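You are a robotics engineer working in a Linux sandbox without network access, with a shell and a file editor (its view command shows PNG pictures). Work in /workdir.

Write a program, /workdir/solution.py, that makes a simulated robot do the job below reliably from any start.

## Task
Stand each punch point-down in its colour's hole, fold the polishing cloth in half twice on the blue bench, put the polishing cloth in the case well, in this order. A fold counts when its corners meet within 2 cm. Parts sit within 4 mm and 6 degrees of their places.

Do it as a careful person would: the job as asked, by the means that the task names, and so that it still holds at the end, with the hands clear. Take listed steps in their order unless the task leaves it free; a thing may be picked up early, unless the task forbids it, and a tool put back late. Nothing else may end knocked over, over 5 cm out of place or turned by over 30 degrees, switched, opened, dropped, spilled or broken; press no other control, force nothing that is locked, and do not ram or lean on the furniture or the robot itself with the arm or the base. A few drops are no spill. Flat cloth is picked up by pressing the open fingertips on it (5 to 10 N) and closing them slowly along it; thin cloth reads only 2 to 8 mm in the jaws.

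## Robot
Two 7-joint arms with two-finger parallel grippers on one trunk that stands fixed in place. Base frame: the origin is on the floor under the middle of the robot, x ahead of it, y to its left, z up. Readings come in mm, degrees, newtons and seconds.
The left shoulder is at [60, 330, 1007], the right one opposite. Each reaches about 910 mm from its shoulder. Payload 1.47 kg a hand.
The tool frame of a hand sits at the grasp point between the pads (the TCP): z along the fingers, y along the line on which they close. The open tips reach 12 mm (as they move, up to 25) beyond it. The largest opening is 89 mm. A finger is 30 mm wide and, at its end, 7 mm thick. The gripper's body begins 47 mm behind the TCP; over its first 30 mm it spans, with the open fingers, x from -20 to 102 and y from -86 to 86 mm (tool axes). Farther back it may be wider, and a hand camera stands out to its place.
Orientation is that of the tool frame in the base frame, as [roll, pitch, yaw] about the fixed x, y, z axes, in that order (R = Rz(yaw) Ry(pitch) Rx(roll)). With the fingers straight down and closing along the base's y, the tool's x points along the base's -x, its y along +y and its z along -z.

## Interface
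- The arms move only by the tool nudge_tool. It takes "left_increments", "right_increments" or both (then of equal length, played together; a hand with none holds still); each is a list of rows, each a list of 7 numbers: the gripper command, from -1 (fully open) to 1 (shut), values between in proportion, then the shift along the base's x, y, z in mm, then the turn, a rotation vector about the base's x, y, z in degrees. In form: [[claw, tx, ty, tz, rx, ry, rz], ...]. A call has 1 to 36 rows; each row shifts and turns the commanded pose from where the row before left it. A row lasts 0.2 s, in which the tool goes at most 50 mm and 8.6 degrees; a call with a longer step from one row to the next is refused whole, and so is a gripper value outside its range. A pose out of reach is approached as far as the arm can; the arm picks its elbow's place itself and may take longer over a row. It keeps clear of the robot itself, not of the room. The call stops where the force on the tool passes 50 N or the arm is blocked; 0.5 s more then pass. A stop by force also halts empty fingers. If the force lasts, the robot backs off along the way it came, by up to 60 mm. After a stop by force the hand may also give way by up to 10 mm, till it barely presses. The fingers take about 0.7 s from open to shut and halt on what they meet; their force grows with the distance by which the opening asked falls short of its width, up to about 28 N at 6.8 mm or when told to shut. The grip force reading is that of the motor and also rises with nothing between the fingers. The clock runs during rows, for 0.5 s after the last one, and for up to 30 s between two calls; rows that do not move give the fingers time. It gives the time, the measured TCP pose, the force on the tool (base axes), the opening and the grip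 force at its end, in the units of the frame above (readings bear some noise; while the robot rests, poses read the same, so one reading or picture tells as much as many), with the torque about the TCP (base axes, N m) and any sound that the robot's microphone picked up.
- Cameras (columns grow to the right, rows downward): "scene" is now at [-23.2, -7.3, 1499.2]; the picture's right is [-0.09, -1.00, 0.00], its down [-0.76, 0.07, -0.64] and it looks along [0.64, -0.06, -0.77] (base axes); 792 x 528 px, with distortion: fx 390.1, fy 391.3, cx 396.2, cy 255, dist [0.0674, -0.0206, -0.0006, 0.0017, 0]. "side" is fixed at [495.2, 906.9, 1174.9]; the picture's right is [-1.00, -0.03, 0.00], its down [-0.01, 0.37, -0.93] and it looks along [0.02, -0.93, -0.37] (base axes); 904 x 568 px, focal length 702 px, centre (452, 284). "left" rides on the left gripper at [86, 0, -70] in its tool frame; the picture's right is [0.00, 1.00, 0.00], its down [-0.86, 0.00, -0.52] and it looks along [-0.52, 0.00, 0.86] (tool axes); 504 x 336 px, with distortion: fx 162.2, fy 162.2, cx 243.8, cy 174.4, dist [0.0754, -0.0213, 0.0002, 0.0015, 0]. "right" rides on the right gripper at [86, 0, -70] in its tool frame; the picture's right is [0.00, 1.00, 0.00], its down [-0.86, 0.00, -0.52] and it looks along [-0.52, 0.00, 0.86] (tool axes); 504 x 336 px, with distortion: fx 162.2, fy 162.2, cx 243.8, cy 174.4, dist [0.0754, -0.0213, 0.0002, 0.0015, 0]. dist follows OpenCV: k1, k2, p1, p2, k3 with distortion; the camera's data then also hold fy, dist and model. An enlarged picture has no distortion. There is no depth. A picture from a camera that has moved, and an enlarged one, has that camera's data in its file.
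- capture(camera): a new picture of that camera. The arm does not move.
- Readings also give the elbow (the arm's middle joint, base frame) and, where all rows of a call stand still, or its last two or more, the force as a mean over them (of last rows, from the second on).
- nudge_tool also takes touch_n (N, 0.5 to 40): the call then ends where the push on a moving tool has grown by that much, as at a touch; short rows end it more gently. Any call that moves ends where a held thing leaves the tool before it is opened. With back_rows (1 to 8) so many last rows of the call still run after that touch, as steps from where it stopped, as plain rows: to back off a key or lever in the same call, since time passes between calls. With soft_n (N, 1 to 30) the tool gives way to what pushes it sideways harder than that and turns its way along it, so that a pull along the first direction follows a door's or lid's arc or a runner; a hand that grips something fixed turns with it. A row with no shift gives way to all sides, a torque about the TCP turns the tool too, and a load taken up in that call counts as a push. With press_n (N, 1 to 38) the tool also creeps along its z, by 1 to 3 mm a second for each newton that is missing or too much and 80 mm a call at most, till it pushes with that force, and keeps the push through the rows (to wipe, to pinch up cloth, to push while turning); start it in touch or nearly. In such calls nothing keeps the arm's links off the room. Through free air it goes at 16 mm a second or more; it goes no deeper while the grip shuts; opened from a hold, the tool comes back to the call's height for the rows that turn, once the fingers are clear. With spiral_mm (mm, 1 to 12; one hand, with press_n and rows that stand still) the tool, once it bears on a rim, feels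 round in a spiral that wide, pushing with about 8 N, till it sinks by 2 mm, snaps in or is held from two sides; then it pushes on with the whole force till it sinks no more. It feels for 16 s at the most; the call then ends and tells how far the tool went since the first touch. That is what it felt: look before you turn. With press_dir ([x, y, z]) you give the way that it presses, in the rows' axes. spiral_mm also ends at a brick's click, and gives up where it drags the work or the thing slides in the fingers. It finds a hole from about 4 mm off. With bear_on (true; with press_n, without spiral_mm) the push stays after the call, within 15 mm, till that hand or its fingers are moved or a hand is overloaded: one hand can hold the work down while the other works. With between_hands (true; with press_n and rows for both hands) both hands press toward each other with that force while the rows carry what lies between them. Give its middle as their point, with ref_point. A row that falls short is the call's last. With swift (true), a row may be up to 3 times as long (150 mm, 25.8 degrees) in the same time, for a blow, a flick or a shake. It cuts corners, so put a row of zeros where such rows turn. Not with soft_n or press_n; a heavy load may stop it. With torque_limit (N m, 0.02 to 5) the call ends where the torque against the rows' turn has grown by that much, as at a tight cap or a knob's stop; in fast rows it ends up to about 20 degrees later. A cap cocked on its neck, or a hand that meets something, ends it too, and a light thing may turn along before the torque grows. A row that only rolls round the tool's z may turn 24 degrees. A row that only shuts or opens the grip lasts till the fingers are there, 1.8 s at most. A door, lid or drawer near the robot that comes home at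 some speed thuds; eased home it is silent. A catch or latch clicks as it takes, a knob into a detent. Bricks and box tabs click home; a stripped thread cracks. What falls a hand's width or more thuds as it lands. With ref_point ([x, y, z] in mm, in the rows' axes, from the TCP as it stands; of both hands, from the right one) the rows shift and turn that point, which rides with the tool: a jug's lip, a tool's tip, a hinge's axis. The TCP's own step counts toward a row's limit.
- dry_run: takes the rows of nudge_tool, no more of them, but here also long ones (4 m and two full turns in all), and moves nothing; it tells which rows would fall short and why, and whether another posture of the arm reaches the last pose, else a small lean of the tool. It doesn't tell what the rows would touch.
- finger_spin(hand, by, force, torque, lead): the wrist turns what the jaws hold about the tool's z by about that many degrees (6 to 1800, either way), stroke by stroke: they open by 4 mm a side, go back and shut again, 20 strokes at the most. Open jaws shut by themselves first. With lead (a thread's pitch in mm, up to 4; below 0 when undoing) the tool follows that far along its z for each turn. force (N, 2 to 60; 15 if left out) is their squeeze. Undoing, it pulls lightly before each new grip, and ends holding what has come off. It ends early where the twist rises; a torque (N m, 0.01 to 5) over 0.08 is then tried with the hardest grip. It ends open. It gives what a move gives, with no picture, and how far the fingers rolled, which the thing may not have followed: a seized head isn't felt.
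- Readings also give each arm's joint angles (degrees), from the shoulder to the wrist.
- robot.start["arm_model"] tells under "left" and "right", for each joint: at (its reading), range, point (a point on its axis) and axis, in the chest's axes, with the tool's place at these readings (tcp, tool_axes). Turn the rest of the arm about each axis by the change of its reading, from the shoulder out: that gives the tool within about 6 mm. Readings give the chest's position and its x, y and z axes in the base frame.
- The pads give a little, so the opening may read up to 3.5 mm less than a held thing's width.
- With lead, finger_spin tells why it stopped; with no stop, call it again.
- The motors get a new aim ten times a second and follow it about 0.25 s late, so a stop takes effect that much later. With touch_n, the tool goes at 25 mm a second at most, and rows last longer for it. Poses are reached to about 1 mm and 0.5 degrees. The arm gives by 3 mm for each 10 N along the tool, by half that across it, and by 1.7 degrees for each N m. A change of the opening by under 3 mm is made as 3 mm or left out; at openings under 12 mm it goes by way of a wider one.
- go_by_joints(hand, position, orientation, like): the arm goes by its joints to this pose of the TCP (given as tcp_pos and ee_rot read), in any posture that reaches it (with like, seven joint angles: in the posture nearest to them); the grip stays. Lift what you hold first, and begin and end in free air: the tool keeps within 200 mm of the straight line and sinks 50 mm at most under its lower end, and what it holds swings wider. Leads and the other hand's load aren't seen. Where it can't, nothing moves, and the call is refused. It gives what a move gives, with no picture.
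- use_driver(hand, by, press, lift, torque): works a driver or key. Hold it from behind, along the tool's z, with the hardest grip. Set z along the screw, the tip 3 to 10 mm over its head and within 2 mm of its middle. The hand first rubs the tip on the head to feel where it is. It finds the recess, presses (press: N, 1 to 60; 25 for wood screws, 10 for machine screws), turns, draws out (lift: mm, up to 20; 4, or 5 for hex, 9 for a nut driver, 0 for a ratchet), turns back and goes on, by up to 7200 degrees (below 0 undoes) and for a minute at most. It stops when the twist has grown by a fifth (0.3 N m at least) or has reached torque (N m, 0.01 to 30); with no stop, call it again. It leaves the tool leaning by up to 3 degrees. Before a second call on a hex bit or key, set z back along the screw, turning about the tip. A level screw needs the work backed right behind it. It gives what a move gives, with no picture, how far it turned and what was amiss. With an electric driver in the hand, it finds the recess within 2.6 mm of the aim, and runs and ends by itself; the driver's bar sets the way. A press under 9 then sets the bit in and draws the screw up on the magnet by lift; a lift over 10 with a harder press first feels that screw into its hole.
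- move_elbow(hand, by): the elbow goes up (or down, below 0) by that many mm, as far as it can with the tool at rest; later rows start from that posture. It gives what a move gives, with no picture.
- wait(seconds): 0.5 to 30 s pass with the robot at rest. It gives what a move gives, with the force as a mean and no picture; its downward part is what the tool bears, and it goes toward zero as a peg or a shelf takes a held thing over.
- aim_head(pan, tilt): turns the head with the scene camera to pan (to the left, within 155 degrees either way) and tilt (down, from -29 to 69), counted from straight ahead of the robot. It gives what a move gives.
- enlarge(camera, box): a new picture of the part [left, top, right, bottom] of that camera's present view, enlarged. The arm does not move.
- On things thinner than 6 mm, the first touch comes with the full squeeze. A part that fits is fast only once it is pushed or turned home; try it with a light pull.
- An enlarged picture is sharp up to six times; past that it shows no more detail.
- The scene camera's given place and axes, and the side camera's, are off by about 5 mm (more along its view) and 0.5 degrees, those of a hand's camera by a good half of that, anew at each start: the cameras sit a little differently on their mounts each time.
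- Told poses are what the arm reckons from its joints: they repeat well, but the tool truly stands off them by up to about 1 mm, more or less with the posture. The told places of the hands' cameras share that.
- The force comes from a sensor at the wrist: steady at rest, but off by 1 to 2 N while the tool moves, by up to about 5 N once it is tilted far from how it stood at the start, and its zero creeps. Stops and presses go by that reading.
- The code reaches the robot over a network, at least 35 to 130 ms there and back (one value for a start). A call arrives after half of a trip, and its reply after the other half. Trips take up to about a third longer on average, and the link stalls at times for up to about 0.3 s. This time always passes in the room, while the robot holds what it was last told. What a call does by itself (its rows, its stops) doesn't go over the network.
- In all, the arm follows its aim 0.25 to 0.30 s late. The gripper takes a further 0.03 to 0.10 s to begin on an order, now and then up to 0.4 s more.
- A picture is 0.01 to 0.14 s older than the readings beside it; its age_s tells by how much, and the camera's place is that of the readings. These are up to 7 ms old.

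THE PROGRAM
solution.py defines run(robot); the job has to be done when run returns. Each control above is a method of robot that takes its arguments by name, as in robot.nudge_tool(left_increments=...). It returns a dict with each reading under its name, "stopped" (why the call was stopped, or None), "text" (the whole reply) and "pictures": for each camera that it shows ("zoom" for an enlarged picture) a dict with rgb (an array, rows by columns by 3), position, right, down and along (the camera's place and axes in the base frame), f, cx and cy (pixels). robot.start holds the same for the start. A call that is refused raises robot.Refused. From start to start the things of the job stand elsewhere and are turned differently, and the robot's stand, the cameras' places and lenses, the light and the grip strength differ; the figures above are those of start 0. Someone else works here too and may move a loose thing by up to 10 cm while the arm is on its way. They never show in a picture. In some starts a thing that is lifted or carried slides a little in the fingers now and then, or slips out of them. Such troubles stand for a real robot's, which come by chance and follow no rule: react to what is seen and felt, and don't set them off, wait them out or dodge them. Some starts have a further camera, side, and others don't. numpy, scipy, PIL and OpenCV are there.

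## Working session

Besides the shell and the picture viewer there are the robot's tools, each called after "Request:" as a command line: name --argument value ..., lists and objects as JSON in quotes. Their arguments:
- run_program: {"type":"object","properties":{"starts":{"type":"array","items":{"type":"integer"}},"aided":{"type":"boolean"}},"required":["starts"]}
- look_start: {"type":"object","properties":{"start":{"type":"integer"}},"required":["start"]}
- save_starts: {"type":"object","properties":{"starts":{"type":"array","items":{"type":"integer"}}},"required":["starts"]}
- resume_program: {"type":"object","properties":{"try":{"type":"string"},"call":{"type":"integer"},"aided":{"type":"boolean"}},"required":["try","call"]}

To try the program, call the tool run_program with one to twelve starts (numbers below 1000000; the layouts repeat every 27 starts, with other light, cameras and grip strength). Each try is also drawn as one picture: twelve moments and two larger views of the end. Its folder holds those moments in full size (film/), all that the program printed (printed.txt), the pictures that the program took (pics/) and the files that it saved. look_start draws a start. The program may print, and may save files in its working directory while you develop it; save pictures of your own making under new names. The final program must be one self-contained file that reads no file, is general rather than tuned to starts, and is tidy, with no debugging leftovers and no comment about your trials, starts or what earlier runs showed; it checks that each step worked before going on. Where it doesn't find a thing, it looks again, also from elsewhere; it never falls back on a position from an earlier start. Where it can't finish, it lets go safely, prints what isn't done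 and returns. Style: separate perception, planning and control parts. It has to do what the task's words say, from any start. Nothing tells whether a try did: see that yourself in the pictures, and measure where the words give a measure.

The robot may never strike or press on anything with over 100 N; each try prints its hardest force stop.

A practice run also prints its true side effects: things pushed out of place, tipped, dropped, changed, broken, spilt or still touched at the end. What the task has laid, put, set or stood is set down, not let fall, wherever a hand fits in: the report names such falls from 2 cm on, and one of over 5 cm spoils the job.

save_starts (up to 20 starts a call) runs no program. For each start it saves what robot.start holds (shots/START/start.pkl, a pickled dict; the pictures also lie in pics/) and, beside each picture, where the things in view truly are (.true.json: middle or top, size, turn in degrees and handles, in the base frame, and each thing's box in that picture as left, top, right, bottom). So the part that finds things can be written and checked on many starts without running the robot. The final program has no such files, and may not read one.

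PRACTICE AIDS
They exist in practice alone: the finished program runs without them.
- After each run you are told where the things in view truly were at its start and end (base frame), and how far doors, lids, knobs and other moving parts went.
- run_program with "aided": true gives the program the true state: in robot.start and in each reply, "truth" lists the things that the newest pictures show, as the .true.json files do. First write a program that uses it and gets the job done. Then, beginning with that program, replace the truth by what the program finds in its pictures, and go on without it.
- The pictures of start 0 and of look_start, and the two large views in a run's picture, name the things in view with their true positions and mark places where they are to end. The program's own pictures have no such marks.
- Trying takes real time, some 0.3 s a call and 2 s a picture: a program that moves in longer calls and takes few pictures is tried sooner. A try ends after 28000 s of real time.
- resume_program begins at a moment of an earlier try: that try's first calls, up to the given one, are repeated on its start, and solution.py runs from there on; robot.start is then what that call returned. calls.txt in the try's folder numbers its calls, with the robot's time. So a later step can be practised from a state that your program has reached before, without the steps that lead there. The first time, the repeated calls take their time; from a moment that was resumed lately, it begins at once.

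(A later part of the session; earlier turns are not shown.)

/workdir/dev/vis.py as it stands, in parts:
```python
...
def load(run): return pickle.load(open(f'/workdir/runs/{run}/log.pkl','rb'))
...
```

```bash
cd /workdir; for f in c2 c3 c4 c5 c6 c7 c9; do echo "#### $f"; cat dev/$f.py; done
```

```text
#### c2
TIP=25.0
def pose(h,xy,z,yaw,free=False,lim=615):
    """fingertip at xy, z above bench; lean about closing axis (or radially if free) till in reach"""
    t3=np.array([xy[0],xy[1],Z+z]); a=azim(h,xy)
    ax=np.array([np.sin(np.radians(a)),-np.cos(np.radians(a)),0]); sg=1 if abs(wrap(yaw-a))<90 else -1
    for t in range(0,60):
        R=Rot.from_rotvec(ax*t,degrees=True).as_matrix()@down(yaw) if free else down(yaw,sg*t)
        p=t3-TIP*R[:,2]
        if wrist_dist(h,p,R)<lim: break
    return p,R
def tilt_of(R): return np.degrees(np.arccos(-R[2,2]))
def pinch2(b,P,yaws,w=50,press=7,n=7):
    way={h:[] for h in P}
    for h in P:
        t=tilt_of(pose(h,P[h],0,yaws[h])[1]); z0=1+12*np.sin(np.radians(t))
        way[h]=[pose(h,P[h],z,yaws[h]) for z in(70,z0+6,z0)]; b.grip[h]=gcmd(w)
    if len(P)==2: b.both(way['left'],way['right'],step=48)
    else: b.path(h,way[h],step=48)
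    rows=[[gcmd(w),0,0,0,0,0,0]]*2+pinch_rows(w,n)
    for h in P: b.grip[h]=1
    b.nudge(**{h+'_increments':rows for h in P},press_n=press)
    for h in P: b.show(h,'pinched tilt %d'%tilt_of(b.rot(h)))
    return all(b.last[h+'_gripper_width']>1 for h in P)
def pair(b,pts,step=40):
    """pts: (right xy, phi, span, height)"""
    Ls=[pose('left',np.array(p)+unit(f)*s,z,f) for p,f,s,z in pts]; Rs=[pose('right',p,z,f,free=z>120) for p,f,s,z in pts]
    b.both(Ls,Rs,step=step); b.show('left'); b.show('right')
def peek(b,tag,c,r=230):
    b.zoom_on('scene',np.r_[ring(c,r,Z),ring(c,r*.6,Z+250)],tag); t=cloth_truth(b); print(tag,t and t['own_corners'])
def report(t):
    K=np.array(t['own_corners']); print('  d01 %.0f d12 %.0f d23 %.0f d30 %.0f d02 %.0f d13 %.0f'%tuple(np.linalg.norm(K[i]-K[j]) for i,j in((0,1),(1,2),(2,3),(3,0),(0,2),(1,3))))
def away(b,c,tag,r=220):
    l,r_=b.pos('left'),b.pos('right'); b.grip={'left':-1,'right':b.grip['right']} if 0 else b.grip
    b.both([(l+[0,0,70],None),([c[0]-20,c[1],Z+330],down(0,20))],[(r_+[0,-10,90],None),([400,-60,Z+330],down(50))],step=48)
    p=b.zoom_on('left',ring(c,r,Z),tag); t=cloth_truth(b)
    print(tag,b.last['time_s'],'(%d)'%(time.time()-b.t0),t['own_corners'],t['lies_open'],t['top_z']); report(t); b.save(); return p,t
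def layout(T):
    c=T['gift case']; xe=T['blue bench']['top'][0]-405
    yc=max((np.array(c['centre'])+Rz(c['yaw'])@[sx*148,sy*116,0])[1] for sx in(-1,1) for sy in(-1,1)); return xe,yc
def spread(b,T,pic,t,iR=2,iL=1):
    xe,yc=layout(T); K=np.array(t['own_corners']); A,B=K[iR],K[iL]
    aA,_=inward(pic,A); aB,_=inward(pic,B); phi0=ang((B-A)[:2]); print('hem',phi0,np.linalg.norm(B-A),aA,aB)
    pr=A[:2]+unit(aA-45)*23+unit(aA+45)*39; yr=aA-45; pl=B[:2]+unit(aB+45)*23+unit(aB-45)*39; yl=wrap(aB+45-180)
    b.both([pose('left',pl,150,yl)],[pose('right',[400,0],250,yr)],step=48)
    if not pinch2(b,{'left':pl,'right':pr},{'left':yl,'right':yr}): b.save(); return None
    span=238; s0=min(span,np.linalg.norm(pl-pr)); f0=ang(pl-pr); yR=yc+55
    pair(b,[(pr,f0,s0,130),(pr,f0,span,285)]); peek(b,'hang0',(pr+pl)/2)
    pair(b,[([xe+5,yR],90,span,285),([xe+5,yR],90,span,255)]); peek(b,'hang1',[xe+100,yR+120])
    pair(b,[([xe+150,yR],90,span,125),([xe+255,yR],90,span,35),([xe+275,yR],90,span,20)],30); peek(b,'laid',[xe+150,yR+120])
    open_both(b,60)
    return away(b,[xe+170,yR+120],'flat')
def tent(b,T,pic,t,w=50):
    xe,yc=layout(T); K=np.array(t['own_corners'])[:,:2]
    M=[(K[i]+K[(i+1)%4])/2 for i in range(4)]; i=int(np.argmin([m[1] for m in M])); mr,ml=M[i],M[(i+2)%4]; f=ang(ml-mr); u=unit(f); v=-perp(u)
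    pr,pl=mr+u*23,ml-u*23; span=np.linalg.norm(pl-pr)
    b.both([pose('left',pl,150,f)],[pose('right',pr-u*40,200,f)],step=48)
    if not pinch2(b,{'left':pl,'right':pr},{'left':f,'right':f},w): b.save(); return None
    peek(b,'tpinch',(pr+pl)/2)
    pair(b,[(pr,f,span,80),(pr,f,span,155)],30); peek(b,'tent',(pr+pl)/2)
    pair(b,[(pr-v*75,f,span,150),(pr-v*70,f,span,130),(pr+v*10,f,span,55),(pr+v*65,f,span,14),(pr+v*80,f,span,10)],25); peek(b,'tlaid',(pr+pl)/2)
    open_both(b,50)
    return away(b,(pr+pl)/2+v*25,'fold1',190)
def second(b,T,pic,t,w=50,press=8):
    O=outline(pic,t['centre']); (cx,cy),(a,c),th=cv2.minAreaRect(O.astype(np.float32)); print('strip',cx,cy,a,c,th)
    f=near(th if a>c else th+90,90); u=unit(f); K=np.array(t['own_corners'])[:,:2]; m=np.array([cx,cy]); m=m+u*((K.mean(0)-m)@u); yaw=f-90
    if not pinch2(b,{'left':m},{'left':yaw},w,press): b.save(); return None
    peek(b,'spinch',m)
    b.path('left',[pose('left',m,80,yaw),pose('left',m,160,yaw)],step=30); peek(b,'shang',m); b.cap('left','shang')
    b.path('left',[pose('left',m+u*s,z,yaw) for s,z in((-40,150),(-35,130),(45,55),(100,16),(115,12))],step=25); peek(b,'slaid',m); b.cap('left','slaid')
    b.hold('left',50)
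    pic,t=top(b,m+u*55,'fold2',140,260); report(t); return pic,t
#### c3
def pose(h,xy,z,yaw,free=False,lim=None):
    lim=lim or (612 if z<120 else 595)
    t3=np.array([xy[0],xy[1],Z+z]); a=azim(h,xy)
    ax=np.array([np.sin(np.radians(a)),-np.cos(np.radians(a)),0]); sg=1 if abs(wrap(yaw-a))<90 else -1
    for t in range(0,60):
        R=Rot.from_rotvec(ax*t,degrees=True).as_matrix()@down(yaw) if free else down(yaw,sg*t)
        p=t3-TIP*R[:,2]
        if wrist_dist(h,p,R)<lim: break
    return p,R
def pinch2(b,P,yaws,w=50,press=6,n=7):
    way={h:[] for h in P}
    for h in P:
        t=tilt_of(pose(h,P[h],0,yaws[h])[1]); z0=-1+10*np.sin(np.radians(t))
        way[h]=[pose(h,P[h],z,yaws[h]) for z in(60,z0+6,z0)]; b.grip[h]=gcmd(w)
    if len(P)==2: b.both(way['left'],way['right'],step=48)
    else: b.path(h,way[h],step=48)
    b.nudge(**{h+'_increments':[[gcmd(w),0,0,0,0,0,0]]*3 for h in P},press_n=press)
    for h in P: b.show(h,'pressed')
    ws=np.linspace(w,11,10); ext=lambda w: np.sqrt(55**2-(w/2-9)**2)
    rows=[[gcmd(c),0,0,max(ext(c)-ext(a),0.06),0,0,0] for a,c in zip(ws,ws[1:])]
    b.nudge(**{h+'_increments':rows for h in P},press_n=press)
    for h in P: b.show(h,'gathered'); b.grip[h]=1
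    b.nudge(**{h+'_increments':[[1,0,0,0,0,0,0]] for h in P})
    for h in P: b.show(h,'pinched tilt %d'%tilt_of(b.rot(h)))
    for h in P:
        if b.last[h+'_finger_force']<15:
            b.nudge(**{h+'_increments':[[1,0,0,2,0,0,0],[gcmd(b.last[h+'_gripper_width']+5),0,0,0,0,0,0],[1,0,0,0,0,0,0]]}); b.show(h,'regrip')
    return all(b.last[h+'_gripper_width']>1 for h in P)
def press_drag(b,p,goals,yaw,dyaw=0,press=5,h='left'):
    b.path(h,[pose(h,p,z,yaw) for z in(60,7,1)],w=0,step=48)
    b.hold(h,0,3,press_n=press); b.show(h,'on'); z=b.pos(h)[2]-Z-TIP
    rows=b.rows(h,[pose(h,g,z,yaw+dyaw*(i+1)/len(goals)) for i,g in enumerate(goals)],step=30)
    b.nudge(**{h+'_increments':rows},press_n=press); b.show(h,'dragged')
def pair(b,pts,step=40):
    Ls=[pose('left',np.array(p)+unit(f)*s,z,f) for p,f,s,z in pts]; Rs=[pose('right',p,z,f,free=fr) for (p,f,s,z),fr in zip(pts,[pair.free or q[3]>120 for q in pts])]
    b.both(Ls,Rs,step=step); b.show('left'); b.show('right')
pair.free=False
def expose(b,T):
    c=T['polishing cloth']; xe,yc=layout(T)
    pic,t=top(b,c['centre'],'start',150)
    O=outline(pic,c['centre']); mid=O.mean(0); d=unit(55)
    q=O[np.argmax((O-mid)@d-0.6*np.abs((O-mid)@[-d[1],d[0]]))]; p=q-d*25
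    pinch2(b,{'left':p},{'left':55},60); g=np.array([xe+320,yc+460.])
    drag(b,p,g,55,55,60)
    pic,t=top(b,(mid+g-p),'drag1',200); K=np.array(t['own_corners'])
    a,arc=inward(pic,K[2]); p=K[2,:2]+unit(a)*28; yaw=near(a,azim('left',p))
    press_drag(b,p,[[xe+60,yc+90]],yaw,wrap(45-a)*.6)
    return top(b,[xe+190,yc+240],'drag2',220)
def spread(b,T,pic,t,iR=2,iL=1):
    xe,yc=layout(T); K=np.array(t['own_corners']); A,B=K[iR],K[iL]
    aA,_=inward(pic,A); aB,_=inward(pic,B); phi0=ang((B-A)[:2]); print('hem',phi0,np.linalg.norm(B-A),aA,aB)
    pr=A[:2]+unit(aA-45)*23+unit(aA+45)*39; yr=aA-45; pl=B[:2]+unit(aB+45)*23+unit(aB-45)*39; yl=wrap(aB+45-180)
    b.both([pose('left',pl,150,yl)],[pose('right',[400,0],250,yr)],step=48)
    if not pinch2(b,{'left':pl,'right':pr},{'left':yl,'right':yr}): b.save(); return None
    span=236; s0=min(span,np.linalg.norm(pl-pr)); f0=ang(pl-pr); yR=yc+75; pair.free=False
    pair(b,[(pr,f0,s0,130),(pr,f0,span,270),([xe-35,yR],90,span,270)])
    for i in range(5):
        b.nudge(left_increments=[[1,0,5,0,0,0,0]]); F=np.array(b.last['right_contact_force'])-b.last['left_contact_force']; span+=5; print('stretch',span,np.linalg.norm(b.pos('left')-b.pos('right')),F)
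        if F[1]>2.5: break
    span-=3
    peek(b,'hang1',[xe+100,yR+120]); pair.free=True
    X=max(x for x in range(100,280,10) if tilt_of(pose('right',[xe+x,yR],20,90,True)[1])<=23); print('X',X)
    pair(b,[([xe-35,yR],90,span,90),([xe+10,yR],90,span,35)],45); peek(b,'comb',[xe+100,yR+120])
    pair(b,[([xe+X-30,yR],90,span,28),([xe+X,yR],90,span,16)],30); peek(b,'laid',[xe+150,yR+120]); pair.free=False
    open_both(b,60)
    return away(b,[xe+X-130,yR+120],'flat')
def tent(b,T,pic,t,iR=2,iL=1,w=44):
    xe,yc=layout(T); K3=np.array(t['own_corners']); K=K3[:,:2]; jR,jL=(iR+1)%4,(iL-1)%4
    f=ang(K[iL]-K[iR]); u=unit(f); v=-perp(u); Lh=np.linalg.norm(K[iL]-K[iR])
    mid=lambda i,j:(K[i]+K[j])/2 if K3[j,2]>738 else K[i]+unit(ang(K[j]-K[i]))*Lh/2
    mr,ml=mid(iR,jR),mid(iL,jL); f=ang(ml-mr); u=unit(f); v=-perp(u)
    pr,pl=mr+u*23,ml-u*23; span=np.linalg.norm(pl-pr)
    b.both([pose('left',pl,150,f)],[pose('right',pr-u*40,200,f)],step=48)
    if not pinch2(b,{'left':pl,'right':pr},{'left':f,'right':f},w): b.save(); return None
    peek(b,'tpinch',(pr+pl)/2); pair.free=True
    pair(b,[(pr+v*20,f,span,60),(pr+v*30,f,span,155)],30); peek(b,'tent',(pr+pl)/2)
    q=pr+v*(xe+35-pr[0])/v[0]
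    pair(b,[(q,f,span,150),(q+v*5,f,span,130),(q+v*85,f,span,55),(q+v*140,f,span,14),(q+v*155,f,span,10)],25); peek(b,'tlaid',(pr+pl)/2); pair.free=False
    open_both(b,50)
    return away(b,q+u*span/2+v*100,'fold1',190)
#### c4
ext=lambda w: np.sqrt(55**2-(w/2-9)**2)
def pinch2(b,P,yaws,w=50,press=6,n=9):
    way={h:[] for h in P}
    for h in P:
        t=tilt_of(pose(h,P[h],0,yaws[h])[1]); z0=-1+10*np.sin(np.radians(t))
        way[h]=[pose(h,P[h],z,yaws[h]) for z in(60,z0+6,z0)]; b.grip[h]=gcmd(w)
    if len(P)==2: b.both(way['left'],way['right'],step=48)
    else: b.path(h,way[h],step=48)
    ws=np.linspace(w,9,n+1)
    def rows(h):
        u=unit(yaws[h])*.4
        return [[gcmd(w),0,0,0,0,0,0]]*3+[[gcmd(c),*(u*(-1)**i),max(ext(c)-ext(a),0),0,0,0] for i,(a,c) in enumerate(zip(ws,ws[1:]))]
    b.nudge(**{h+'_increments':rows(h) for h in P},press_n=press)
    for h in P: b.show(h,'gathered'); b.grip[h]=1
    b.nudge(**{h+'_increments':[[gcmd(9),0,0,2.5,0,0,0],[1,0,0,.5,0,0,0],[1,0,0,.5,0,0,0]] for h in P})
    for h in P: b.show(h,'pinched tilt %d'%tilt_of(b.rot(h)))
    for h in P:
        if b.last[h+'_finger_force']<15:
            b.nudge(**{h+'_increments':[[gcmd(b.last[h+'_gripper_width']+5),0,0,0,0,0,0],[1,0,0,0,0,0,0]]}); b.show(h,'regrip')
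    return all(b.last[h+'_gripper_width']>1 for h in P)
def pair(b,pts,step=40,du=(0,0)):
    Ls=[pose('left',np.array(p)+unit(f)*s,z,f+du[0]) for p,f,s,z in pts]; Rs=[pose('right',p,z,f+du[1],free=pair.free or z>120) for p,f,s,z in pts]
    b.both(Ls,Rs,step=step)
pair.free=False
def spread(b,T,pic,t,iR=2,iL=1,V=1):
    xe,yc=layout(T); K=np.array(t['own_corners']); A,B=K[iR],K[iL]
    aA,_=inward(pic,A); aB,_=inward(pic,B); phi0=ang((B-A)[:2]); print('hem',phi0,np.linalg.norm(B-A),aA,aB)
    if V==3: pr=A[:2]+unit(aA-45)*23+unit(aA+45)*39; yr=aA-45; pl=B[:2]+unit(aB+45)*23+unit(aB-45)*39; yl=wrap(aB+45-180); span=240; du=(0,0)
    else: pr=A[:2]+unit(aA)*40; yr=aA; pl=B[:2]+unit(aB)*40; yl=wrap(aB-180); span=205; du=(-35,25)
    b.both([pose('left',pl,150,yl)],[pose('right',[400,0],250,yr)],step=48)
    if not pinch2(b,{'left':pl,'right':pr},{'left':yl,'right':yr},50 if V==3 else 44): b.save(); return None
    s0=min(span,np.linalg.norm(pl-pr)); f0=ang(pl-pr); yR=yc+75; pair.free=False
    pair(b,[(pr,f0,s0,130),(pr,f0,span,275),([xe-35,yR],90,span,275)],du=du)
    for i in range(6):
        b.nudge(left_increments=[[1,0,6,0,0,0,0]]); F=np.array(b.last['right_contact_force'])-b.last['left_contact_force']; span+=6; print('stretch',span,F.round(1))
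        if F[1]>2: break
    span-=4
    peek(b,'hang1',[xe+100,yR+120]); pair.free=V==1
    X=max(x for x in range(100,280,10) if tilt_of(pose('right',[xe+x,yR],20,90,V==1)[1])<=27); print('X',X)
    pair(b,[([xe-35,yR],90,span,90),([xe+10,yR],90,span,40),([xe+X,yR],90,span,40)],40,du); peek(b,'laid',[xe+150,yR+120])
    pair(b,[([xe+X-12,yR],90,span,18),([xe+X-26,yR],90,span,6 if V==1 else 3)],12,du); peek(b,'back',[xe+150,yR+120]); pair.free=False
    if V==3:
        rows=[[1,0,0,0,0,0,0]]*4+[[gcmd(w),4,0,0,0,0,0] for w in np.linspace(10,54,6)]
        b.nudge(left_increments=rows,right_increments=rows,press_n=4); b.grip={h:gcmd(54) for h in SH}; b.show('left'); b.show('right')
    else: open_both(b,60)
    return away(b,[xe+X-130,yR+120],'flat')
#### c5
DN=[0,0,-1]
def extreme(pic,c,d,off=28):
    O=outline(pic,c,300); q=O[np.argmax(O@unit(d))]; a,arc=inward(pic,q,25); return q,q+unit(a)*off,a,arc
def pinpose(h,p,z): return pose(h,p,z,azim(h,p) if h=='right' else 20,free=True)
def slide(b,ways,press=6,step=30):
    """ways: hand -> list of xy; hands already pressing"""
    z={h:b.pos(h)[2]+TIP*b.rot(h)[2,2]-Z for h in ways}
    W_={h:[pinpose(h,p,z[h]) for p in ways[h]] for h in ways}
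    n=[max(len(b.rows(h,W_[h][:i+1],step))-len(b.rows(h,W_[h][:i],step)) for h in ways) for i in range(len(next(iter(ways.values()))))]
    b.play({h:b.rows(h,W_[h],n=n) for h in ways},press_n=press,press_dir=DN)
def pin(b,P,press=6):
    for h in P: b.grip[h]=1
    way={h:[pinpose(h,P[h],z+8*np.sin(np.radians(tilt_of(pinpose(h,P[h],0)[1])))) for z in(70,7,1)] for h in P}
    if len(P)==2: b.both(way['left'],way['right'],step=48)
    else: b.path(h,way[h],step=48)
    b.nudge(**{h+'_increments':[[1,0,0,0,0,0,0]]*3 for h in P},press_n=press,press_dir=DN)
def wiper(b,T,pr,pl,tag):
    xe,yc=layout(T); yR=yc+60
    b.grip={'left':1,'right':1}
    b.both([pinpose('left',pl,150)],[pinpose('right',pr-unit(50)*60,220)],step=48)
    pin(b,{'left':pl,'right':pr}); d=np.linalg.norm(pl-pr); f0=ang(pl-pr); q=np.array([xe+30,yR]); F0=np.array(b.last['right_contact_force'])
    fs=np.linspace(f0,90,6)[1:]; Rs=[pr+(q-pr)*s for s in np.linspace(0,1,6)[1:]]
    slide(b,{'right':Rs,'left':[r+unit(f)*d for r,f in zip(Rs,fs)]}); F0=np.array(b.last['right_contact_force']); out=[]
    while d<262:
        d+=8; slide(b,{'left':[q+[0,d]]}); F=np.array(b.last['right_contact_force'])-F0; out.append((round(d),round(F[1],1),b.last['left_contact_force'][1]))
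        if F[1]>1.5: d-=4; break
    print('wiper',round(f0),out); peek(b,tag+'_hang',[xe+60,yR+120],180)
    X=max(x for x in range(100,300,10) if tilt_of(pinpose('right',[xe+x,yR],0)[1])<=27); XL=min(X+100,310); fe=90-np.degrees(np.arcsin((XL-X)/d))
    Rs=[q+[(X-30)*s,0] for s in(.33,.66,1)]; fs=[90+(fe-90)*s for s in(.33,.66,1)]
    slide(b,{'right':Rs,'left':[r+unit(f)*d for r,f in zip(Rs,fs)]}); b.show('left'); b.show('right')
    b.grip['left']=-1 if 0 else 1
    return away(b,[xe+X-130,yR+150],tag,240)
def away(b,c,tag,r=220):
    l,r_=b.pos('left'),b.pos('right'); two=r_[1]>0
    WL=[(l+[0,0,70],None),([c[0]-10,c[1],Z+320],down(0,20))]; WR=[(r_+[0,-10,90],None),([420,-40,Z+300],down(40))]
    if two:
        n=[2,max(len(b.rows('left',WL,48)),len(b.rows('right',WR,48)))-1]; rows={'left':b.rows('left',WL,n=n),'right':b.rows('right',WR,n=n)}
    else: rows={'left':b.rows('left',WL,48)}
    for r2 in rows['left'][2:]: r2[0]=-1
    b.grip['left']=-1; b.play(rows)
    p=b.zoom_on('left',ring(c,r,Z),tag); t=cloth_truth(b)
    print(tag,b.last['time_s'],'(%d)'%(time.time()-b.t0),[[round(x) for x in k] for k in t['own_corners']],t['lies_open'],t['top_z']); report(t); b.save(); return p,t
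def flatten(b,T):
    c=T['polishing cloth']; xe,yc=layout(T)
    pic,t=top(b,c['centre'],'start',150); K=np.array(t['own_corners'])
    a,_=inward(pic,K[2]); p=K[2,:2]+unit(a)*28; g=np.array([xe+430,yc+190])
    pin(b,{'left':p}); slide(b,{'left':[p+[80,15],g]}); pic,t=away(b,[xe+290,yc+220],'drag1'); iR=3
    for n in range(4):
        K=np.array(t['own_corners']); f=ang((K[(iR-1)%4]-K[iR])[:2]); q,pr,a,arc=extreme(pic,t['centre'],f-135)
        if n==0 or tilt_of(pinpose('right',pr,0)[1])>25:
            pin(b,{'left':pr}); slide(b,{'left':[np.array([xe+50,yc+70])]}); pic,t=away(b,[xe+190,yc+200],'station%d'%n)
            K=np.array(t['own_corners']); f=ang((K[(iR-1)%4]-K[iR])[:2]); q,pr,a,arc=extreme(pic,t['centre'],f-135)
        q2,pl,a2,arc2=extreme(pic,t['centre'],f-45); print('pair',q.round(),arc,q2.round(),arc2)
        if pr[0]<xe+12: pr=pr+unit(f)*(xe+12-pr[0])
        pic,t=wiper(b,T,pr,pl,'wipe%d'%n); iR=(iR+1)%4; K=np.array(t['own_corners'])
        if min(np.linalg.norm(K[i]-K[i-1]) for i in range(4))>283: return pic,t
def tent(b,T,pic,t,w=60):
    xe,yc=layout(T); K=np.array(t['own_corners'])[:,:2]
    M=[(K[i]+K[(i+1)%4])/2 for i in range(4)]; i=int(np.argmin([m[1] for m in M])); mr,ml=M[i],M[(i+2)%4]; f=ang(ml-mr); u=unit(f); v=-perp(u)
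    pr,pl=mr+u*21,ml-u*21; span=np.linalg.norm(pl-pr)-2
    b.both([pose('left',pl,150,f)],[pose('right',pr-u*40,200,f)],step=48)
    if not pinch2(b,{'left':pl,'right':pr},{'left':f,'right':f},w,n=11): b.save(); return None
    pair.free=True
    pair(b,[(pr+v*10,f,span,60),(pr+v*15,f,span,150)],30); peek(b,'tent',(pr+pl)/2)
    q=pr+v*(xe+45-pr[0])/v[0]
    pair(b,[(q,f,span,145),(q+v*5,f,span,125),(q+v*80,f,span,55),(q+v*130,f,span,16),(q+v*145,f,span,10)],25); peek(b,'tlaid',(pr+pl)/2); pair.free=False
    open_both(b,50)
    return away(b,q+u*span/2+v*100,'fold1',190)+(v,)
def second(b,T,pic,t,v,pitch):
    O=outline(pic,t['centre']); K=np.array(t['own_corners'])[:,:2]; (cx,cy),(a,c),th=cv2.minAreaRect(O.astype(np.float32))
    f=near(th if a>c else th+90,90); u=unit(f); v=-perp(u); far=O[O@v>(O@v).max()-25]; m0=u*((far@u).max()+(far@u).min())/2; m0=m0+v*np.max(O[np.abs((O-m0)@u)<20]@v); yaw=f-90; m=m0-v*13
    if not pinch2(b,{'left':m},{'left':yaw},60,n=11): b.save(); return None
    def P(xy,z,pt,roll=0):
        R=down(yaw,pt,roll); return np.array([xy[0],xy[1],Z+z])-TIP*R[:,2],R
    peek(b,'spinch',m); m=m-v*50
    b.path('left',[P(m,100,pitch*.5),P(m,215,pitch),P(m-u*60,215,pitch)],step=30); peek(b,'shang',m); b.cap('left','shang'); m=m-u*60
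    b.path('left',[P(m+u*s,z,pitch,-r) for s,z,r in((10,180,0),(110,85,10),(175,30,20),(195,20,20))],step=25); peek(b,'slaid',m+u*100)
    b.hold('left',50)
    return away(b,m+u*110,'fold2',150)
#### c6
def tp(xy,z,yaw,pt=0,roll=0):
    R=down(yaw,pt,roll); return np.array([xy[0],xy[1],Z+z])-TIP*R[:,2],R
def spreadmax(t):
    K=np.array(t['own_corners']); return max(np.linalg.norm(a-c) for a in K for c in K)
def peek(b,tag,c,r=230):
    b.zoom_on('scene',np.r_[ring(c,r,Z),ring(c,r*.6,Z+250)],tag); t=cloth_truth(b); print(tag,[[round(x) for x in k] for k in t['own_corners']],'max %.0f'%spreadmax(t))
def second(b,T,pic,t,pitch=45,end=5,mode='pivot'):
    xe,yc=layout(T)
    O=outline(pic,t['centre']); (cx,cy),(a,c),th=cv2.minAreaRect(O.astype(np.float32))
    f=near(th if a>c else th+90,90); u=unit(f); v=-perp(u); far=O[O@v>(O@v).max()-25]; m0=u*((far@u).max()+(far@u).min())/2; m0=m0+v*np.max(O[np.abs((O-m0)@u)<20]@v); yaw=f-90; m=m0-v*9
    if not pinch2(b,{'left':m},{'left':yaw},60,n=11): b.save(); return None
    y=yc+215
    b.path('left',[tp(m-v*20,100,yaw,pitch*.5),tp(m-v*40,220,yaw,pitch),tp([xe-20,y],220,90,pitch)],step=35); peek(b,'shang',[xe+50,y-50],140)
    if mode=='pivot': P=((-20,140,pitch,0),(30,105,pitch*.7,10),(75,55,pitch*.35,20),(105,25,end,25),(185,14,end,25))
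    else: P=((-20,60,pitch,0),(15,30,pitch*.5,10),(60,20,end,20),(185,14,end,25))
    b.path('left',[tp([xe+x,y],z,90,pt,r) for x,z,pt,r in P],step=22); peek(b,'slaid',[xe+110,y-60],140)
    b.hold('left',40)
    return away(b,[xe+110,y-60],'fold2',140)
def carry(b,T,pic,t,at=75,w=60):
    xe,yc=layout(T); h='right'
    O=outline(pic,t['centre']); (cx,cy),(a,c),th=cv2.minAreaRect(O.astype(np.float32)); f=near(th,0,90); v=unit(f); u=perp(v)
    m=u*((O@u).max()-at); m=m+v*(np.max(O[np.abs((O-m)@u)<35]@v)-9); yaw=f+180
    b.path('left',[([450,520,1080],down(0))],step=48)
    b.path(h,[pose(h,m,200,yaw)],step=48)
    if not pinch2(b,{h:m},{h:yaw},w,8,n=11): b.save(); return None
    peek(b,'cpinch',m,140)
    W_=T['case well']; c=np.array(W_['top'][:2]); d=near(W_['yaw'],azim(h,c)); e=unit(d)
    def P(s,z,pt):
        return tp(c+e*s,z,d,pt)
    b.path(h,[pose(h,m-v*30,90,yaw),pose(h,m-v*40,210,yaw)],step=30); peek(b,'chang',m,140)
    b.path(h,[pose(h,c*.5+m*.5,230,(yaw+d)/2),P(150,220,40),P(150,150,40)],step=40); peek(b,'cwell',c,160)
    b.path(h,[P(100,125,35),P(55,75,30),P(30,42,28),P(-70,22,25)],step=22); peek(b,'claid',c,160)
    b.hold(h,45); b.path(h,[P(-80,120,20),P(-90,260,20)],w=45); b.hold(h,89)
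    b.zoom_on(h,ring(c,160,Z),'well'); t=cloth_truth(b); print('well',t['own_corners'],spreadmax(t),t['lies_open'],t['top_z']); b.save()
#### c7
def corners(t): return str([[round(x) for x in k] for k in t['own_corners']])+' max %.0f'%spreadmax(t)
def edge_mid(pic,c,normal,inset):
    O=outline(pic,c); (cx,cy),(a,c_),th=cv2.minAreaRect(O.astype(np.float32)); f=near(th,normal,90); v=unit(f); u=perp(v)
    far=O[O@v>(O@v).max()-25]; m=u*((far@u).max()+(far@u).min())/2; m=m+v*np.max(O[np.abs((O-m)@u)<35]@v)
    return m-v*inset,f,(a,c_)
def second(b,T,pic,t,pitch=45):
    xe,yc=layout(T); m,yaw,_=edge_mid(pic,t['centre'],0,10); v=unit(yaw)
    if not pinch2(b,{'left':m},{'left':yaw},60,n=11): b.save(); return None
    y=yc+150
    b.path('left',[tp(m-v*20,100,yaw,pitch*.5),tp(m-v*40,225,yaw,pitch),tp([xe-50,y],225,-90,pitch)],step=35); peek(b,'shang',[xe+50,y+50],140)
    P=((-50,70,pitch,0),(-10,35,pitch,-10),(50,25,pitch,-15),(225,18,pitch,-15))
    b.path('left',[tp([xe+x,y],z,-90,pt,r) for x,z,pt,r in P],step=25); peek(b,'slaid',[xe+110,y],140)
    b.hold('left',40)
    return away(b,[xe+120,y],'fold2',140)
def dab(b,p,yaw,w=0,press=10,h='left'):
    b.path(h,[pose(h,p,z,yaw) for z in(60,20)],w=w,step=48); b.path(h,[pose(h,p,4,yaw)],step=8)
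    b.hold(h,w,4,press_n=press); b.show(h,'dab')
def carry(b,T,pic,t,h='left',normal=45):
    m,yaw,sz=edge_mid(pic,t['centre'],normal,11); v=unit(yaw); print('B',m,yaw,sz)
    if not pinch2(b,{h:m},{h:yaw},60,8,n=11): b.save(); return None
    peek(b,'cpinch',m,140)
    W_=T['case well']; c=np.array(W_['top'][:2]); d=near(W_['yaw'],-45); e=unit(d)
    P=lambda s,z,pt: tp(c+e*s,z,d,pt)
    b.path(h,[tp(m-v*10,80,yaw,20),tp(m-v*30,200,yaw,45)],step=30); peek(b,'chang',m,140)
    b.path(h,[P(-200,215,45),P(-200,175,45)],step=40); peek(b,'cwell',c-e*200,140)
    b.path(h,[P(-120,160,45),P(-60,110,35),P(-10,60,25),P(30,35,20),P(50,22,15)],step=22); peek(b,'claid',c,160)
    b.hold(h,45); b.path(h,[P(50,120,15),P(-20,280,20)],w=45); b.hold(h,89)
    b.zoom_on(h,ring(c,160,Z),'well'); t=cloth_truth(b); print('well',corners(t),t['lies_open'],t['top_z']); b.save()
#### c9
def diamond(pic,c):
    O=outline(pic,c); return {k:O[np.argmax(O@unit(a))] for k,a in(('M',0),('A',-90),('B',90),('C',180))}
def stroke(b,p,d,yaw,press=8,h='left'):
    b.path(h,[pose(h,p,z,yaw) for z in(60,25)],w=0,step=48); b.path(h,[pose(h,p,3,yaw)],step=8)
    b.nudge(**{h+'_increments':[[1,0,0,0,0,0,0]]*3+[[1,*(d/3),0,0,0,0]]*3},press_n=press); b.show(h,'stroke')
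def push(b,D,xe,over,h='left'):
    u=(D['M']-D['C']); a=ang(u); u=unit(a); w=70
    p=D['M']-u*(w/2-15); d=xe-over-D['C'][0]
    b.path(h,[pose(h,p+u*25,60,a),pose(h,p+u*25,-1,a)],w=w,step=40)
    b.path(h,[pose(h,p,-1,a),pose(h,p+[d,0],-1,a)],step=12); b.show(h,'pushed')
    b.path(h,[pose(h,p+[d+12,0],-1,a)])
def edge_grip(b,h,c,xe,psi,theta=45):
    R=down(psi-90,0,90-theta); z=R[:,2]; e=unit(psi)
    x=xe-4-15*abs(e[1]); q=c+e*(x-c[0]-0)/e[0]; q[1]=c[1]+(q[1]-c[1])*.5; tip=np.array([*q,Z+5]); p=tip-TIP*z
    b.path(h,[(p-[*(e*90),-120],R),(p-[*(e*70),-5],R)],w=80,step=48); b.path(h,[(p,R)],step=25); b.cap(h,'egrip')
    b.nudge(**{h+'_increments':[[gcmd(w),0,0,0,0,0,0] for w in np.linspace(70,10,5)]+[[1,0,0,0,0,0,0]]}); b.grip[h]=1; b.show(h,'gripped'); b.cap(h,'egrip')
    return q
def lay(b,T,h,q,psi,L=178):
    W_=T['case well']; c=np.array(W_['top'][:2]); t=W_['yaw']+90
    sg=min((1,-1),key=lambda s:abs(wrap(t+45*s-azim(h,c)))); beta=t+45*sg; e=unit(beta); M=c+e*104; y=near(beta-90,psi-90)
    P=lambda l,z,dy: pose(h,M-e*l,z+6,y-sg*dy,True)
    b.path(h,[tp(q+unit(psi)*20,70,psi-90,0,35),pose(h,q+unit(psi)*90,230,psi-90,True)],step=25); peek(b,'chang',q+unit(psi)*90,140)
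    b.path(h,[P(30,260,35),P(5,L+8,35)],step=35); peek(b,'cwell',c,160)
    b.path(h,[P(55,L-45,15),P(110,L-95,0),P(160,28,0),P(L,7,0)],step=18); peek(b,'claid',c,160)
    b.hold(h,30); b.path(h,[P(L+8,50,0),P(L,150,0),tp(c-[30,0],280,30,25)],w=30); b.hold(h,89)
    b.zoom_on(h,ring(c,160,Z),'well'); t=cloth_truth(b); print('well',corners(t),t['lies_open'],t['top_z']); b.save()
```

```bash
cd /workdir; cat dev/show.py dev/vis.py; cat dev/e6.py | head -60; python -c "
import pickle
L=pickle.load(open('runs/006_start0/log.pkl','rb'))
for e in L: print(e['tag'],e['cam'],e['pic']['rgb'].shape,e['pic']['position'],e['pic']['along'],e['pic']['f'],[k for k in e['pic']])
for t in L[0]['truth']: print(t)
"; cat shots/0/pics/000_scene.true.json | head -80
```

```text
#!/usr/bin/env python3
import sys,glob,os,re; sys.path.insert(0,'/workdir/dev')
from vis import *
run=sys.argv[1]; cols=int(sys.argv[2]); w=int(sys.argv[3]); pat=sys.argv[4] if len(sys.argv)>4 else '.'
ims=[]
for d in sorted(glob.glob(f'/workdir/runs/{run}*')):
    n=os.path.basename(d)
    if not os.path.exists(d+'/log.pkl'): continue
    ims+=[marked(e,n[4:]) for e in load(n) if re.search(pat,e['tag'])]
sheet(ims,cols,w,'/workdir/v/a.png')
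import sys,pickle,numpy as np,cv2
sys.path.insert(0,'/workdir/dev')
from base import project
def load(run): return pickle.load(open(f'/workdir/runs/{run}/log.pkl','rb'))
def cloth_of(e):
    t=[t for t in (e['truth'] or []) if t['name']=='polishing cloth']; return t[0] if t else None
def marked(e,label=''):
    im=np.ascontiguousarray(e['pic']['rgb']).copy(); t=cloth_of(e)
    if t:
        for i,(u,v) in enumerate(project(e['pic'],np.array(t['own_corners']))):
            if abs(u)<5000 and abs(v)<5000:
                cv2.circle(im,(int(u),int(v)),4,(255,0,0),1); cv2.putText(im,str(i),(int(u)+5,int(v)),0,0.5,(255,0,0),1)
        label+=' %.2f'%t['lies_open']
    cv2.putText(im,label+' '+e['tag'],(3,14),0,0.5,(255,255,255),1); return im
def sheet(ims,cols,w,out):
    ims=[cv2.resize(i,(w,int(i.shape[0]*w/i.shape[1])),interpolation=cv2.INTER_AREA) for i in ims]
    h=max(i.shape[0] for i in ims); W=np.zeros((h*((len(ims)+cols-1)//cols),w*cols,3),np.uint8)
    for k,i in enumerate(ims): W[h*(k//cols):h*(k//cols)+i.shape[0],w*(k%cols):w*(k%cols+1)]=i
    cv2.imwrite(out,W[:,:,::-1])
def run(robot):
    b=Bot(robot); ready(b)
    b.go('left',[500,650,1000],down(0))
    first=True
    for PR,tl in (([400,250],0),([400,290],20)):
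        b.path('right',[W('right',[400,0],250,50),W('right',PR,150,60,tl),W('right',PR,90,60,tl)]); print(PR,tl,b.last['right_joint angles'],b.last['right_elbow'],b.last['left_elbow'])
        for phi in (0,15,30,45,60):
            out=[]
            for yaw in (phi-45,phi,phi+135-360*(phi>20)):
                PL=np.array(PR)+unit(phi)*235
                rows=b.rows('left',[W('left',PL+[0,100],200,yaw),W('left',PL,150,yaw),W('left',PL,90,yaw)],48)
                r=robot.dry_run(left_increments=rows[:36])
                if first: print({k:v for k,v in r.items()}); first=False
                out.append(r['text'][:230].replace('\n',' '))
            print(phi,*out,sep='\n    ')
cloth_top zoom (332, 504, 3) [ 615.9  357.2 1135.2] [-0.1969 -0.0025 -0.9804] 433.0 ['position', 'right', 'down', 'along', 'f', 'cx', 'cy', 'age_s', 'rgb']
cloth_scene zoom (524, 792, 3) [ -23.1   -7.3 1499.2] [ 0.6384 -0.0586 -0.7675] 2039.7 ['position', 'right', 'down', 'along', 'f', 'cx', 'cy', 'age_s', 'rgb']
rack0 right (336, 504, 3) [ 651.6 -239.1 1114.3] [-0.0232  0.0043 -0.9997] 162.2 ['position', 'right', 'down', 'along', 'f', 'cx', 'cy', 'fy', 'dist', 'model', 'age_s', 'rgb']
rack1 right (336, 504, 3) [ 604.6 -310.6 1060.4] [ 0.0458  0.5127 -0.8573] 162.2 ['position', 'right', 'down', 'along', 'f', 'cx', 'cy', 'fy', 'dist', 'model', 'age_s', 'rgb']
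all scene (528, 792, 3) [ -23.3   -7.3 1499.2] [ 0.6384 -0.0587 -0.7674] 390.1 ['position', 'right', 'down', 'along', 'f', 'cx', 'cy', 'fy', 'dist', 'model', 'age_s', 'rgb']
case right (336, 504, 3) [ 578.9  140.3 1108.5] [ 0.0542  0.0449 -0.9976] 162.2 ['position', 'right', 'down', 'along', 'f', 'cx', 'cy', 'fy', 'dist', 'model', 'age_s', 'rgb']
{'name': 'gift case', 'centre': [584.0, 55.0, 771.0], 'size': [296.0, 232.0, 62.0], 'yaw': -21.0, 'tilt': 0, 'foot_top_z': [740.0, 802.0]}
{'name': 'white grip punch', 'centre': [702.0, -238.0, 802.0], 'size': [12.0, 12.0, 112.0], 'yaw': -95.0, 'tilt': 0, 'foot_top_z': [746.0, 858.0]}
{'name': 'yellow grip punch', 'centre': [579.0, -226.0, 804.0], 'size': [12.0, 12.0, 116.0], 'yaw': -95.0, 'tilt': 0, 'foot_top_z': [746.0, 862.0]}
{'name': 'orange grip punch', 'centre': [764.0, -243.0, 806.0], 'size': [12.0, 12.0, 120.0], 'yaw': -95.0, 'tilt': 0, 'foot_top_z': [746.0, 866.0]}
{'name': 'red grip punch', 'centre': [641.0, -232.0, 808.0], 'size': [12.0, 12.0, 124.0], 'yaw': -95.0, 'tilt': 0, 'foot_top_z': [746.0, 870.0]}
{'name': 'pink grip punch', 'centre': [795.0, -246.0, 810.0], 'size': [12.0, 12.0, 128.0], 'yaw': -95.0, 'tilt': 0, 'foot_top_z': [746.0, 874.0]}
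{'name': 'purple grip punch', 'centre': [548.0, -223.0, 812.0], 'size': [12.0, 12.0, 132.0], 'yaw': -95.0, 'tilt': 0, 'foot_top_z': [746.0, 878.0]}
{'name': 'blue grip punch', 'centre': [672.0, -235.0, 814.0], 'size': [12.0, 12.0, 136.0], 'yaw': -95.0, 'tilt': 0, 'foot_top_z': [746.0, 882.0]}
{'name': 'green grip punch', 'centre': [734.0, -241.0, 816.0], 'size': [12.0, 12.0, 140.0], 'yaw': -95.0, 'tilt': 0, 'foot_top_z': [746.0, 886.0]}
{'name': 'black grip punch', 'centre': [610.0, -229.0, 818.0], 'size': [12.0, 12.0, 144.0], 'yaw': -95.0, 'tilt': 0, 'foot_top_z': [746.0, 890.0]}
{'name': 'polishing cloth', 'centre': [578.0, 357.0, 756.0], 'corners': [[485.0, 275.0, 765.0], [620.0, 237.0, 741.0], [656.0, 439.0, 749.0], [488.0, 411.0, 741.0]], 'top_z': 791.0, 'own_corners': [[617.0, 404.0, 741.0], [651.0, 302.0, 760.0], [620.0, 237.0, 741.0], [488.0, 411.0, 741.0]], 'lies_open': 0.36}
{'name': 'blue bench', 'top': [755.0, 150.0, 740.0], 'size': [1560.0, 810.0], 'yaw': -90.0}
{'name': 'case well', 'top': [577.0, 37.0, 746.0], 'size': [282.0, 180.0], 'yaw': -21.0}
{'name': 'tempering block', 'centre': [672.0, -235.0, 771.0], 'size': [300.0, 50.0, 62.0], 'yaw': -5.0, 'tilt': 0, 'foot_top_z': [740.0, 802.0]}
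{"time_s": 0.0, "things": [{"name": "gift case", "centre": [584.0, 55.0, 771.0], "size": [296.0, 232.0, 62.0], "yaw": -21.0, "tilt": 0, "foot_top_z": [740.0, 802.0], "box": [268, 204, 406, 334]}, {"name": "white grip punch", "centre": [702.0, -238.0, 802.0], "size": [12.0, 12.0, 112.0], "yaw": -95.0, "tilt": 0, "foot_top_z": [746.0, 858.0], "box": [453, 195, 460, 215]}, {"name": "yellow grip punch", "centre": [579.0, -226.0, 804.0], "size": [12.0, 12.0, 116.0], "yaw": -95.0, "tilt": 0, "foot_top_z": [746.0, 862.0], "box": [458, 230, 467, 251]}, {"name": "orange grip punch", "centre": [764.0, -243.0, 806.0], "size": [12.0, 12.0, 120.0], "yaw": -95.0, "tilt": 0, "foot_top_z": [746.0, 866.0], "box": [451, 176, 459, 198]}, {"name": "red grip punch", "centre": [641.0, -232.0, 808.0], "size": [12.0, 12.0, 124.0], "yaw": -95.0, "tilt": 0, "foot_top_z": [746.0, 870.0], "box": [456, 208, 464, 232]}, {"name": "pink grip punch", "centre": [795.0, -246.0, 810.0], "size": [12.0, 12.0, 128.0], "yaw": -95.0, "tilt": 0, "foot_top_z": [746.0, 874.0], "box": [450, 166, 458, 191]}, {"name": "purple grip punch", "centre": [548.0, -223.0, 812.0], "size": [12.0, 12.0, 132.0], "yaw": -95.0, "tilt": 0, "foot_top_z": [746.0, 878.0], "box": [460, 234, 470, 261]}, {"name": "blue grip punch", "centre": [672.0, -235.0, 814.0], "size": [12.0, 12.0, 136.0], "yaw": -95.0, "tilt": 0, "foot_top_z": [746.0, 882.0], "box": [455, 196, 463, 223]}, {"name": "green grip punch", "centre": [734.0, -241.0, 816.0], "size": [12.0, 12.0, 140.0], "yaw": -95.0, "tilt": 0, "foot_top_z": [746.0, 886.0], "box": [453, 178, 461, 207]}, {"name": "black grip punch", "centre": [610.0, -229.0, 818.0], "size": [12.0, 12.0, 144.0], "yaw": -95.0, "tilt": 0, "foot_top_z": [746.0, 890.0], "box": [458, 211, 467, 241]}, {"name": "polishing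 cloth", "centre": [578.0, 357.0, 756.0], "corners": [[485.0, 275.0, 765.0], [620.0, 237.0, 741.0], [656.0, 439.0, 749.0], [488.0, 411.0, 741.0]], "top_z": 791.0, "own_corners": [[617.0, 404.0, 741.0], [651.0, 302.0, 760.0], [620.0, 237.0, 741.0], [488.0, 411.0, 741.0]], "lies_open": 0.36, "box": [179, 251, 272, 320]}, {"name": "blue bench", "top": [755.0, 150.0, 740.0], "size": [1560.0, 810.0], "yaw": -90.0}, {"name": "case well", "top": [577.0, 37.0, 746.0], "size": [282.0, 180.0], "yaw": -21.0}]}
```

View /workdir/start0/pics/000_scene.png

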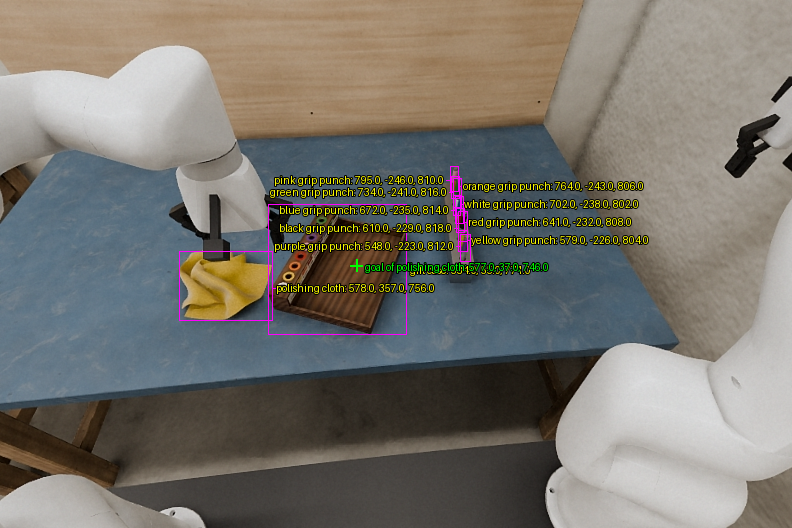

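```bash
cd /workdir; python dev/show.py 006_start2 3 600 'rack|case'; cp v/a.png v/b.png; python - <<'E'
import json,glob,numpy as np
for s in range(27):
    T={}
    for f in glob.glob(f'shots/{s}/pics/*.true.json'):
        for t in json.load(open(f))['things']: T[t['name']]=t
    c=T['gift case']; r=T['tempering block']; b=T['blue bench']
    a=np.radians(c['yaw']); H=np.array(c['centre'][:2])+92*np.array([-np.sin(a),np.cos(a)]); u=np.array([np.cos(a),np.sin(a)])
    w,k=H-124*u,H+124*u
    dR=lambda p:np.hypot(p[0]-60,p[1]+330); dL=lambda p:np.hypot(p[0]-60,p[1]-330)
    P=[T[n+' grip punch']['centre'] for n in('purple','pink') if n+' grip punch' in T]
    print(s,'xe',b['top'][0]-405,'case',c['centre'][:2],c['yaw'],'white',w.round(),'black',k.round(),'dR %.0f %.0f dL %.0f %.0f'%(dR(w),dR(k),dL(w),dL(k)),'rack',r['centre'][:2],r['yaw'],'dR',[round(dR(p)) for p in P],'cloth',T['polishing cloth']['centre'][:2])
E
```

```text
Traceback (most recent call last):
  File "<stdin>", line 6, in <module>
KeyError: 'tempering block'
```

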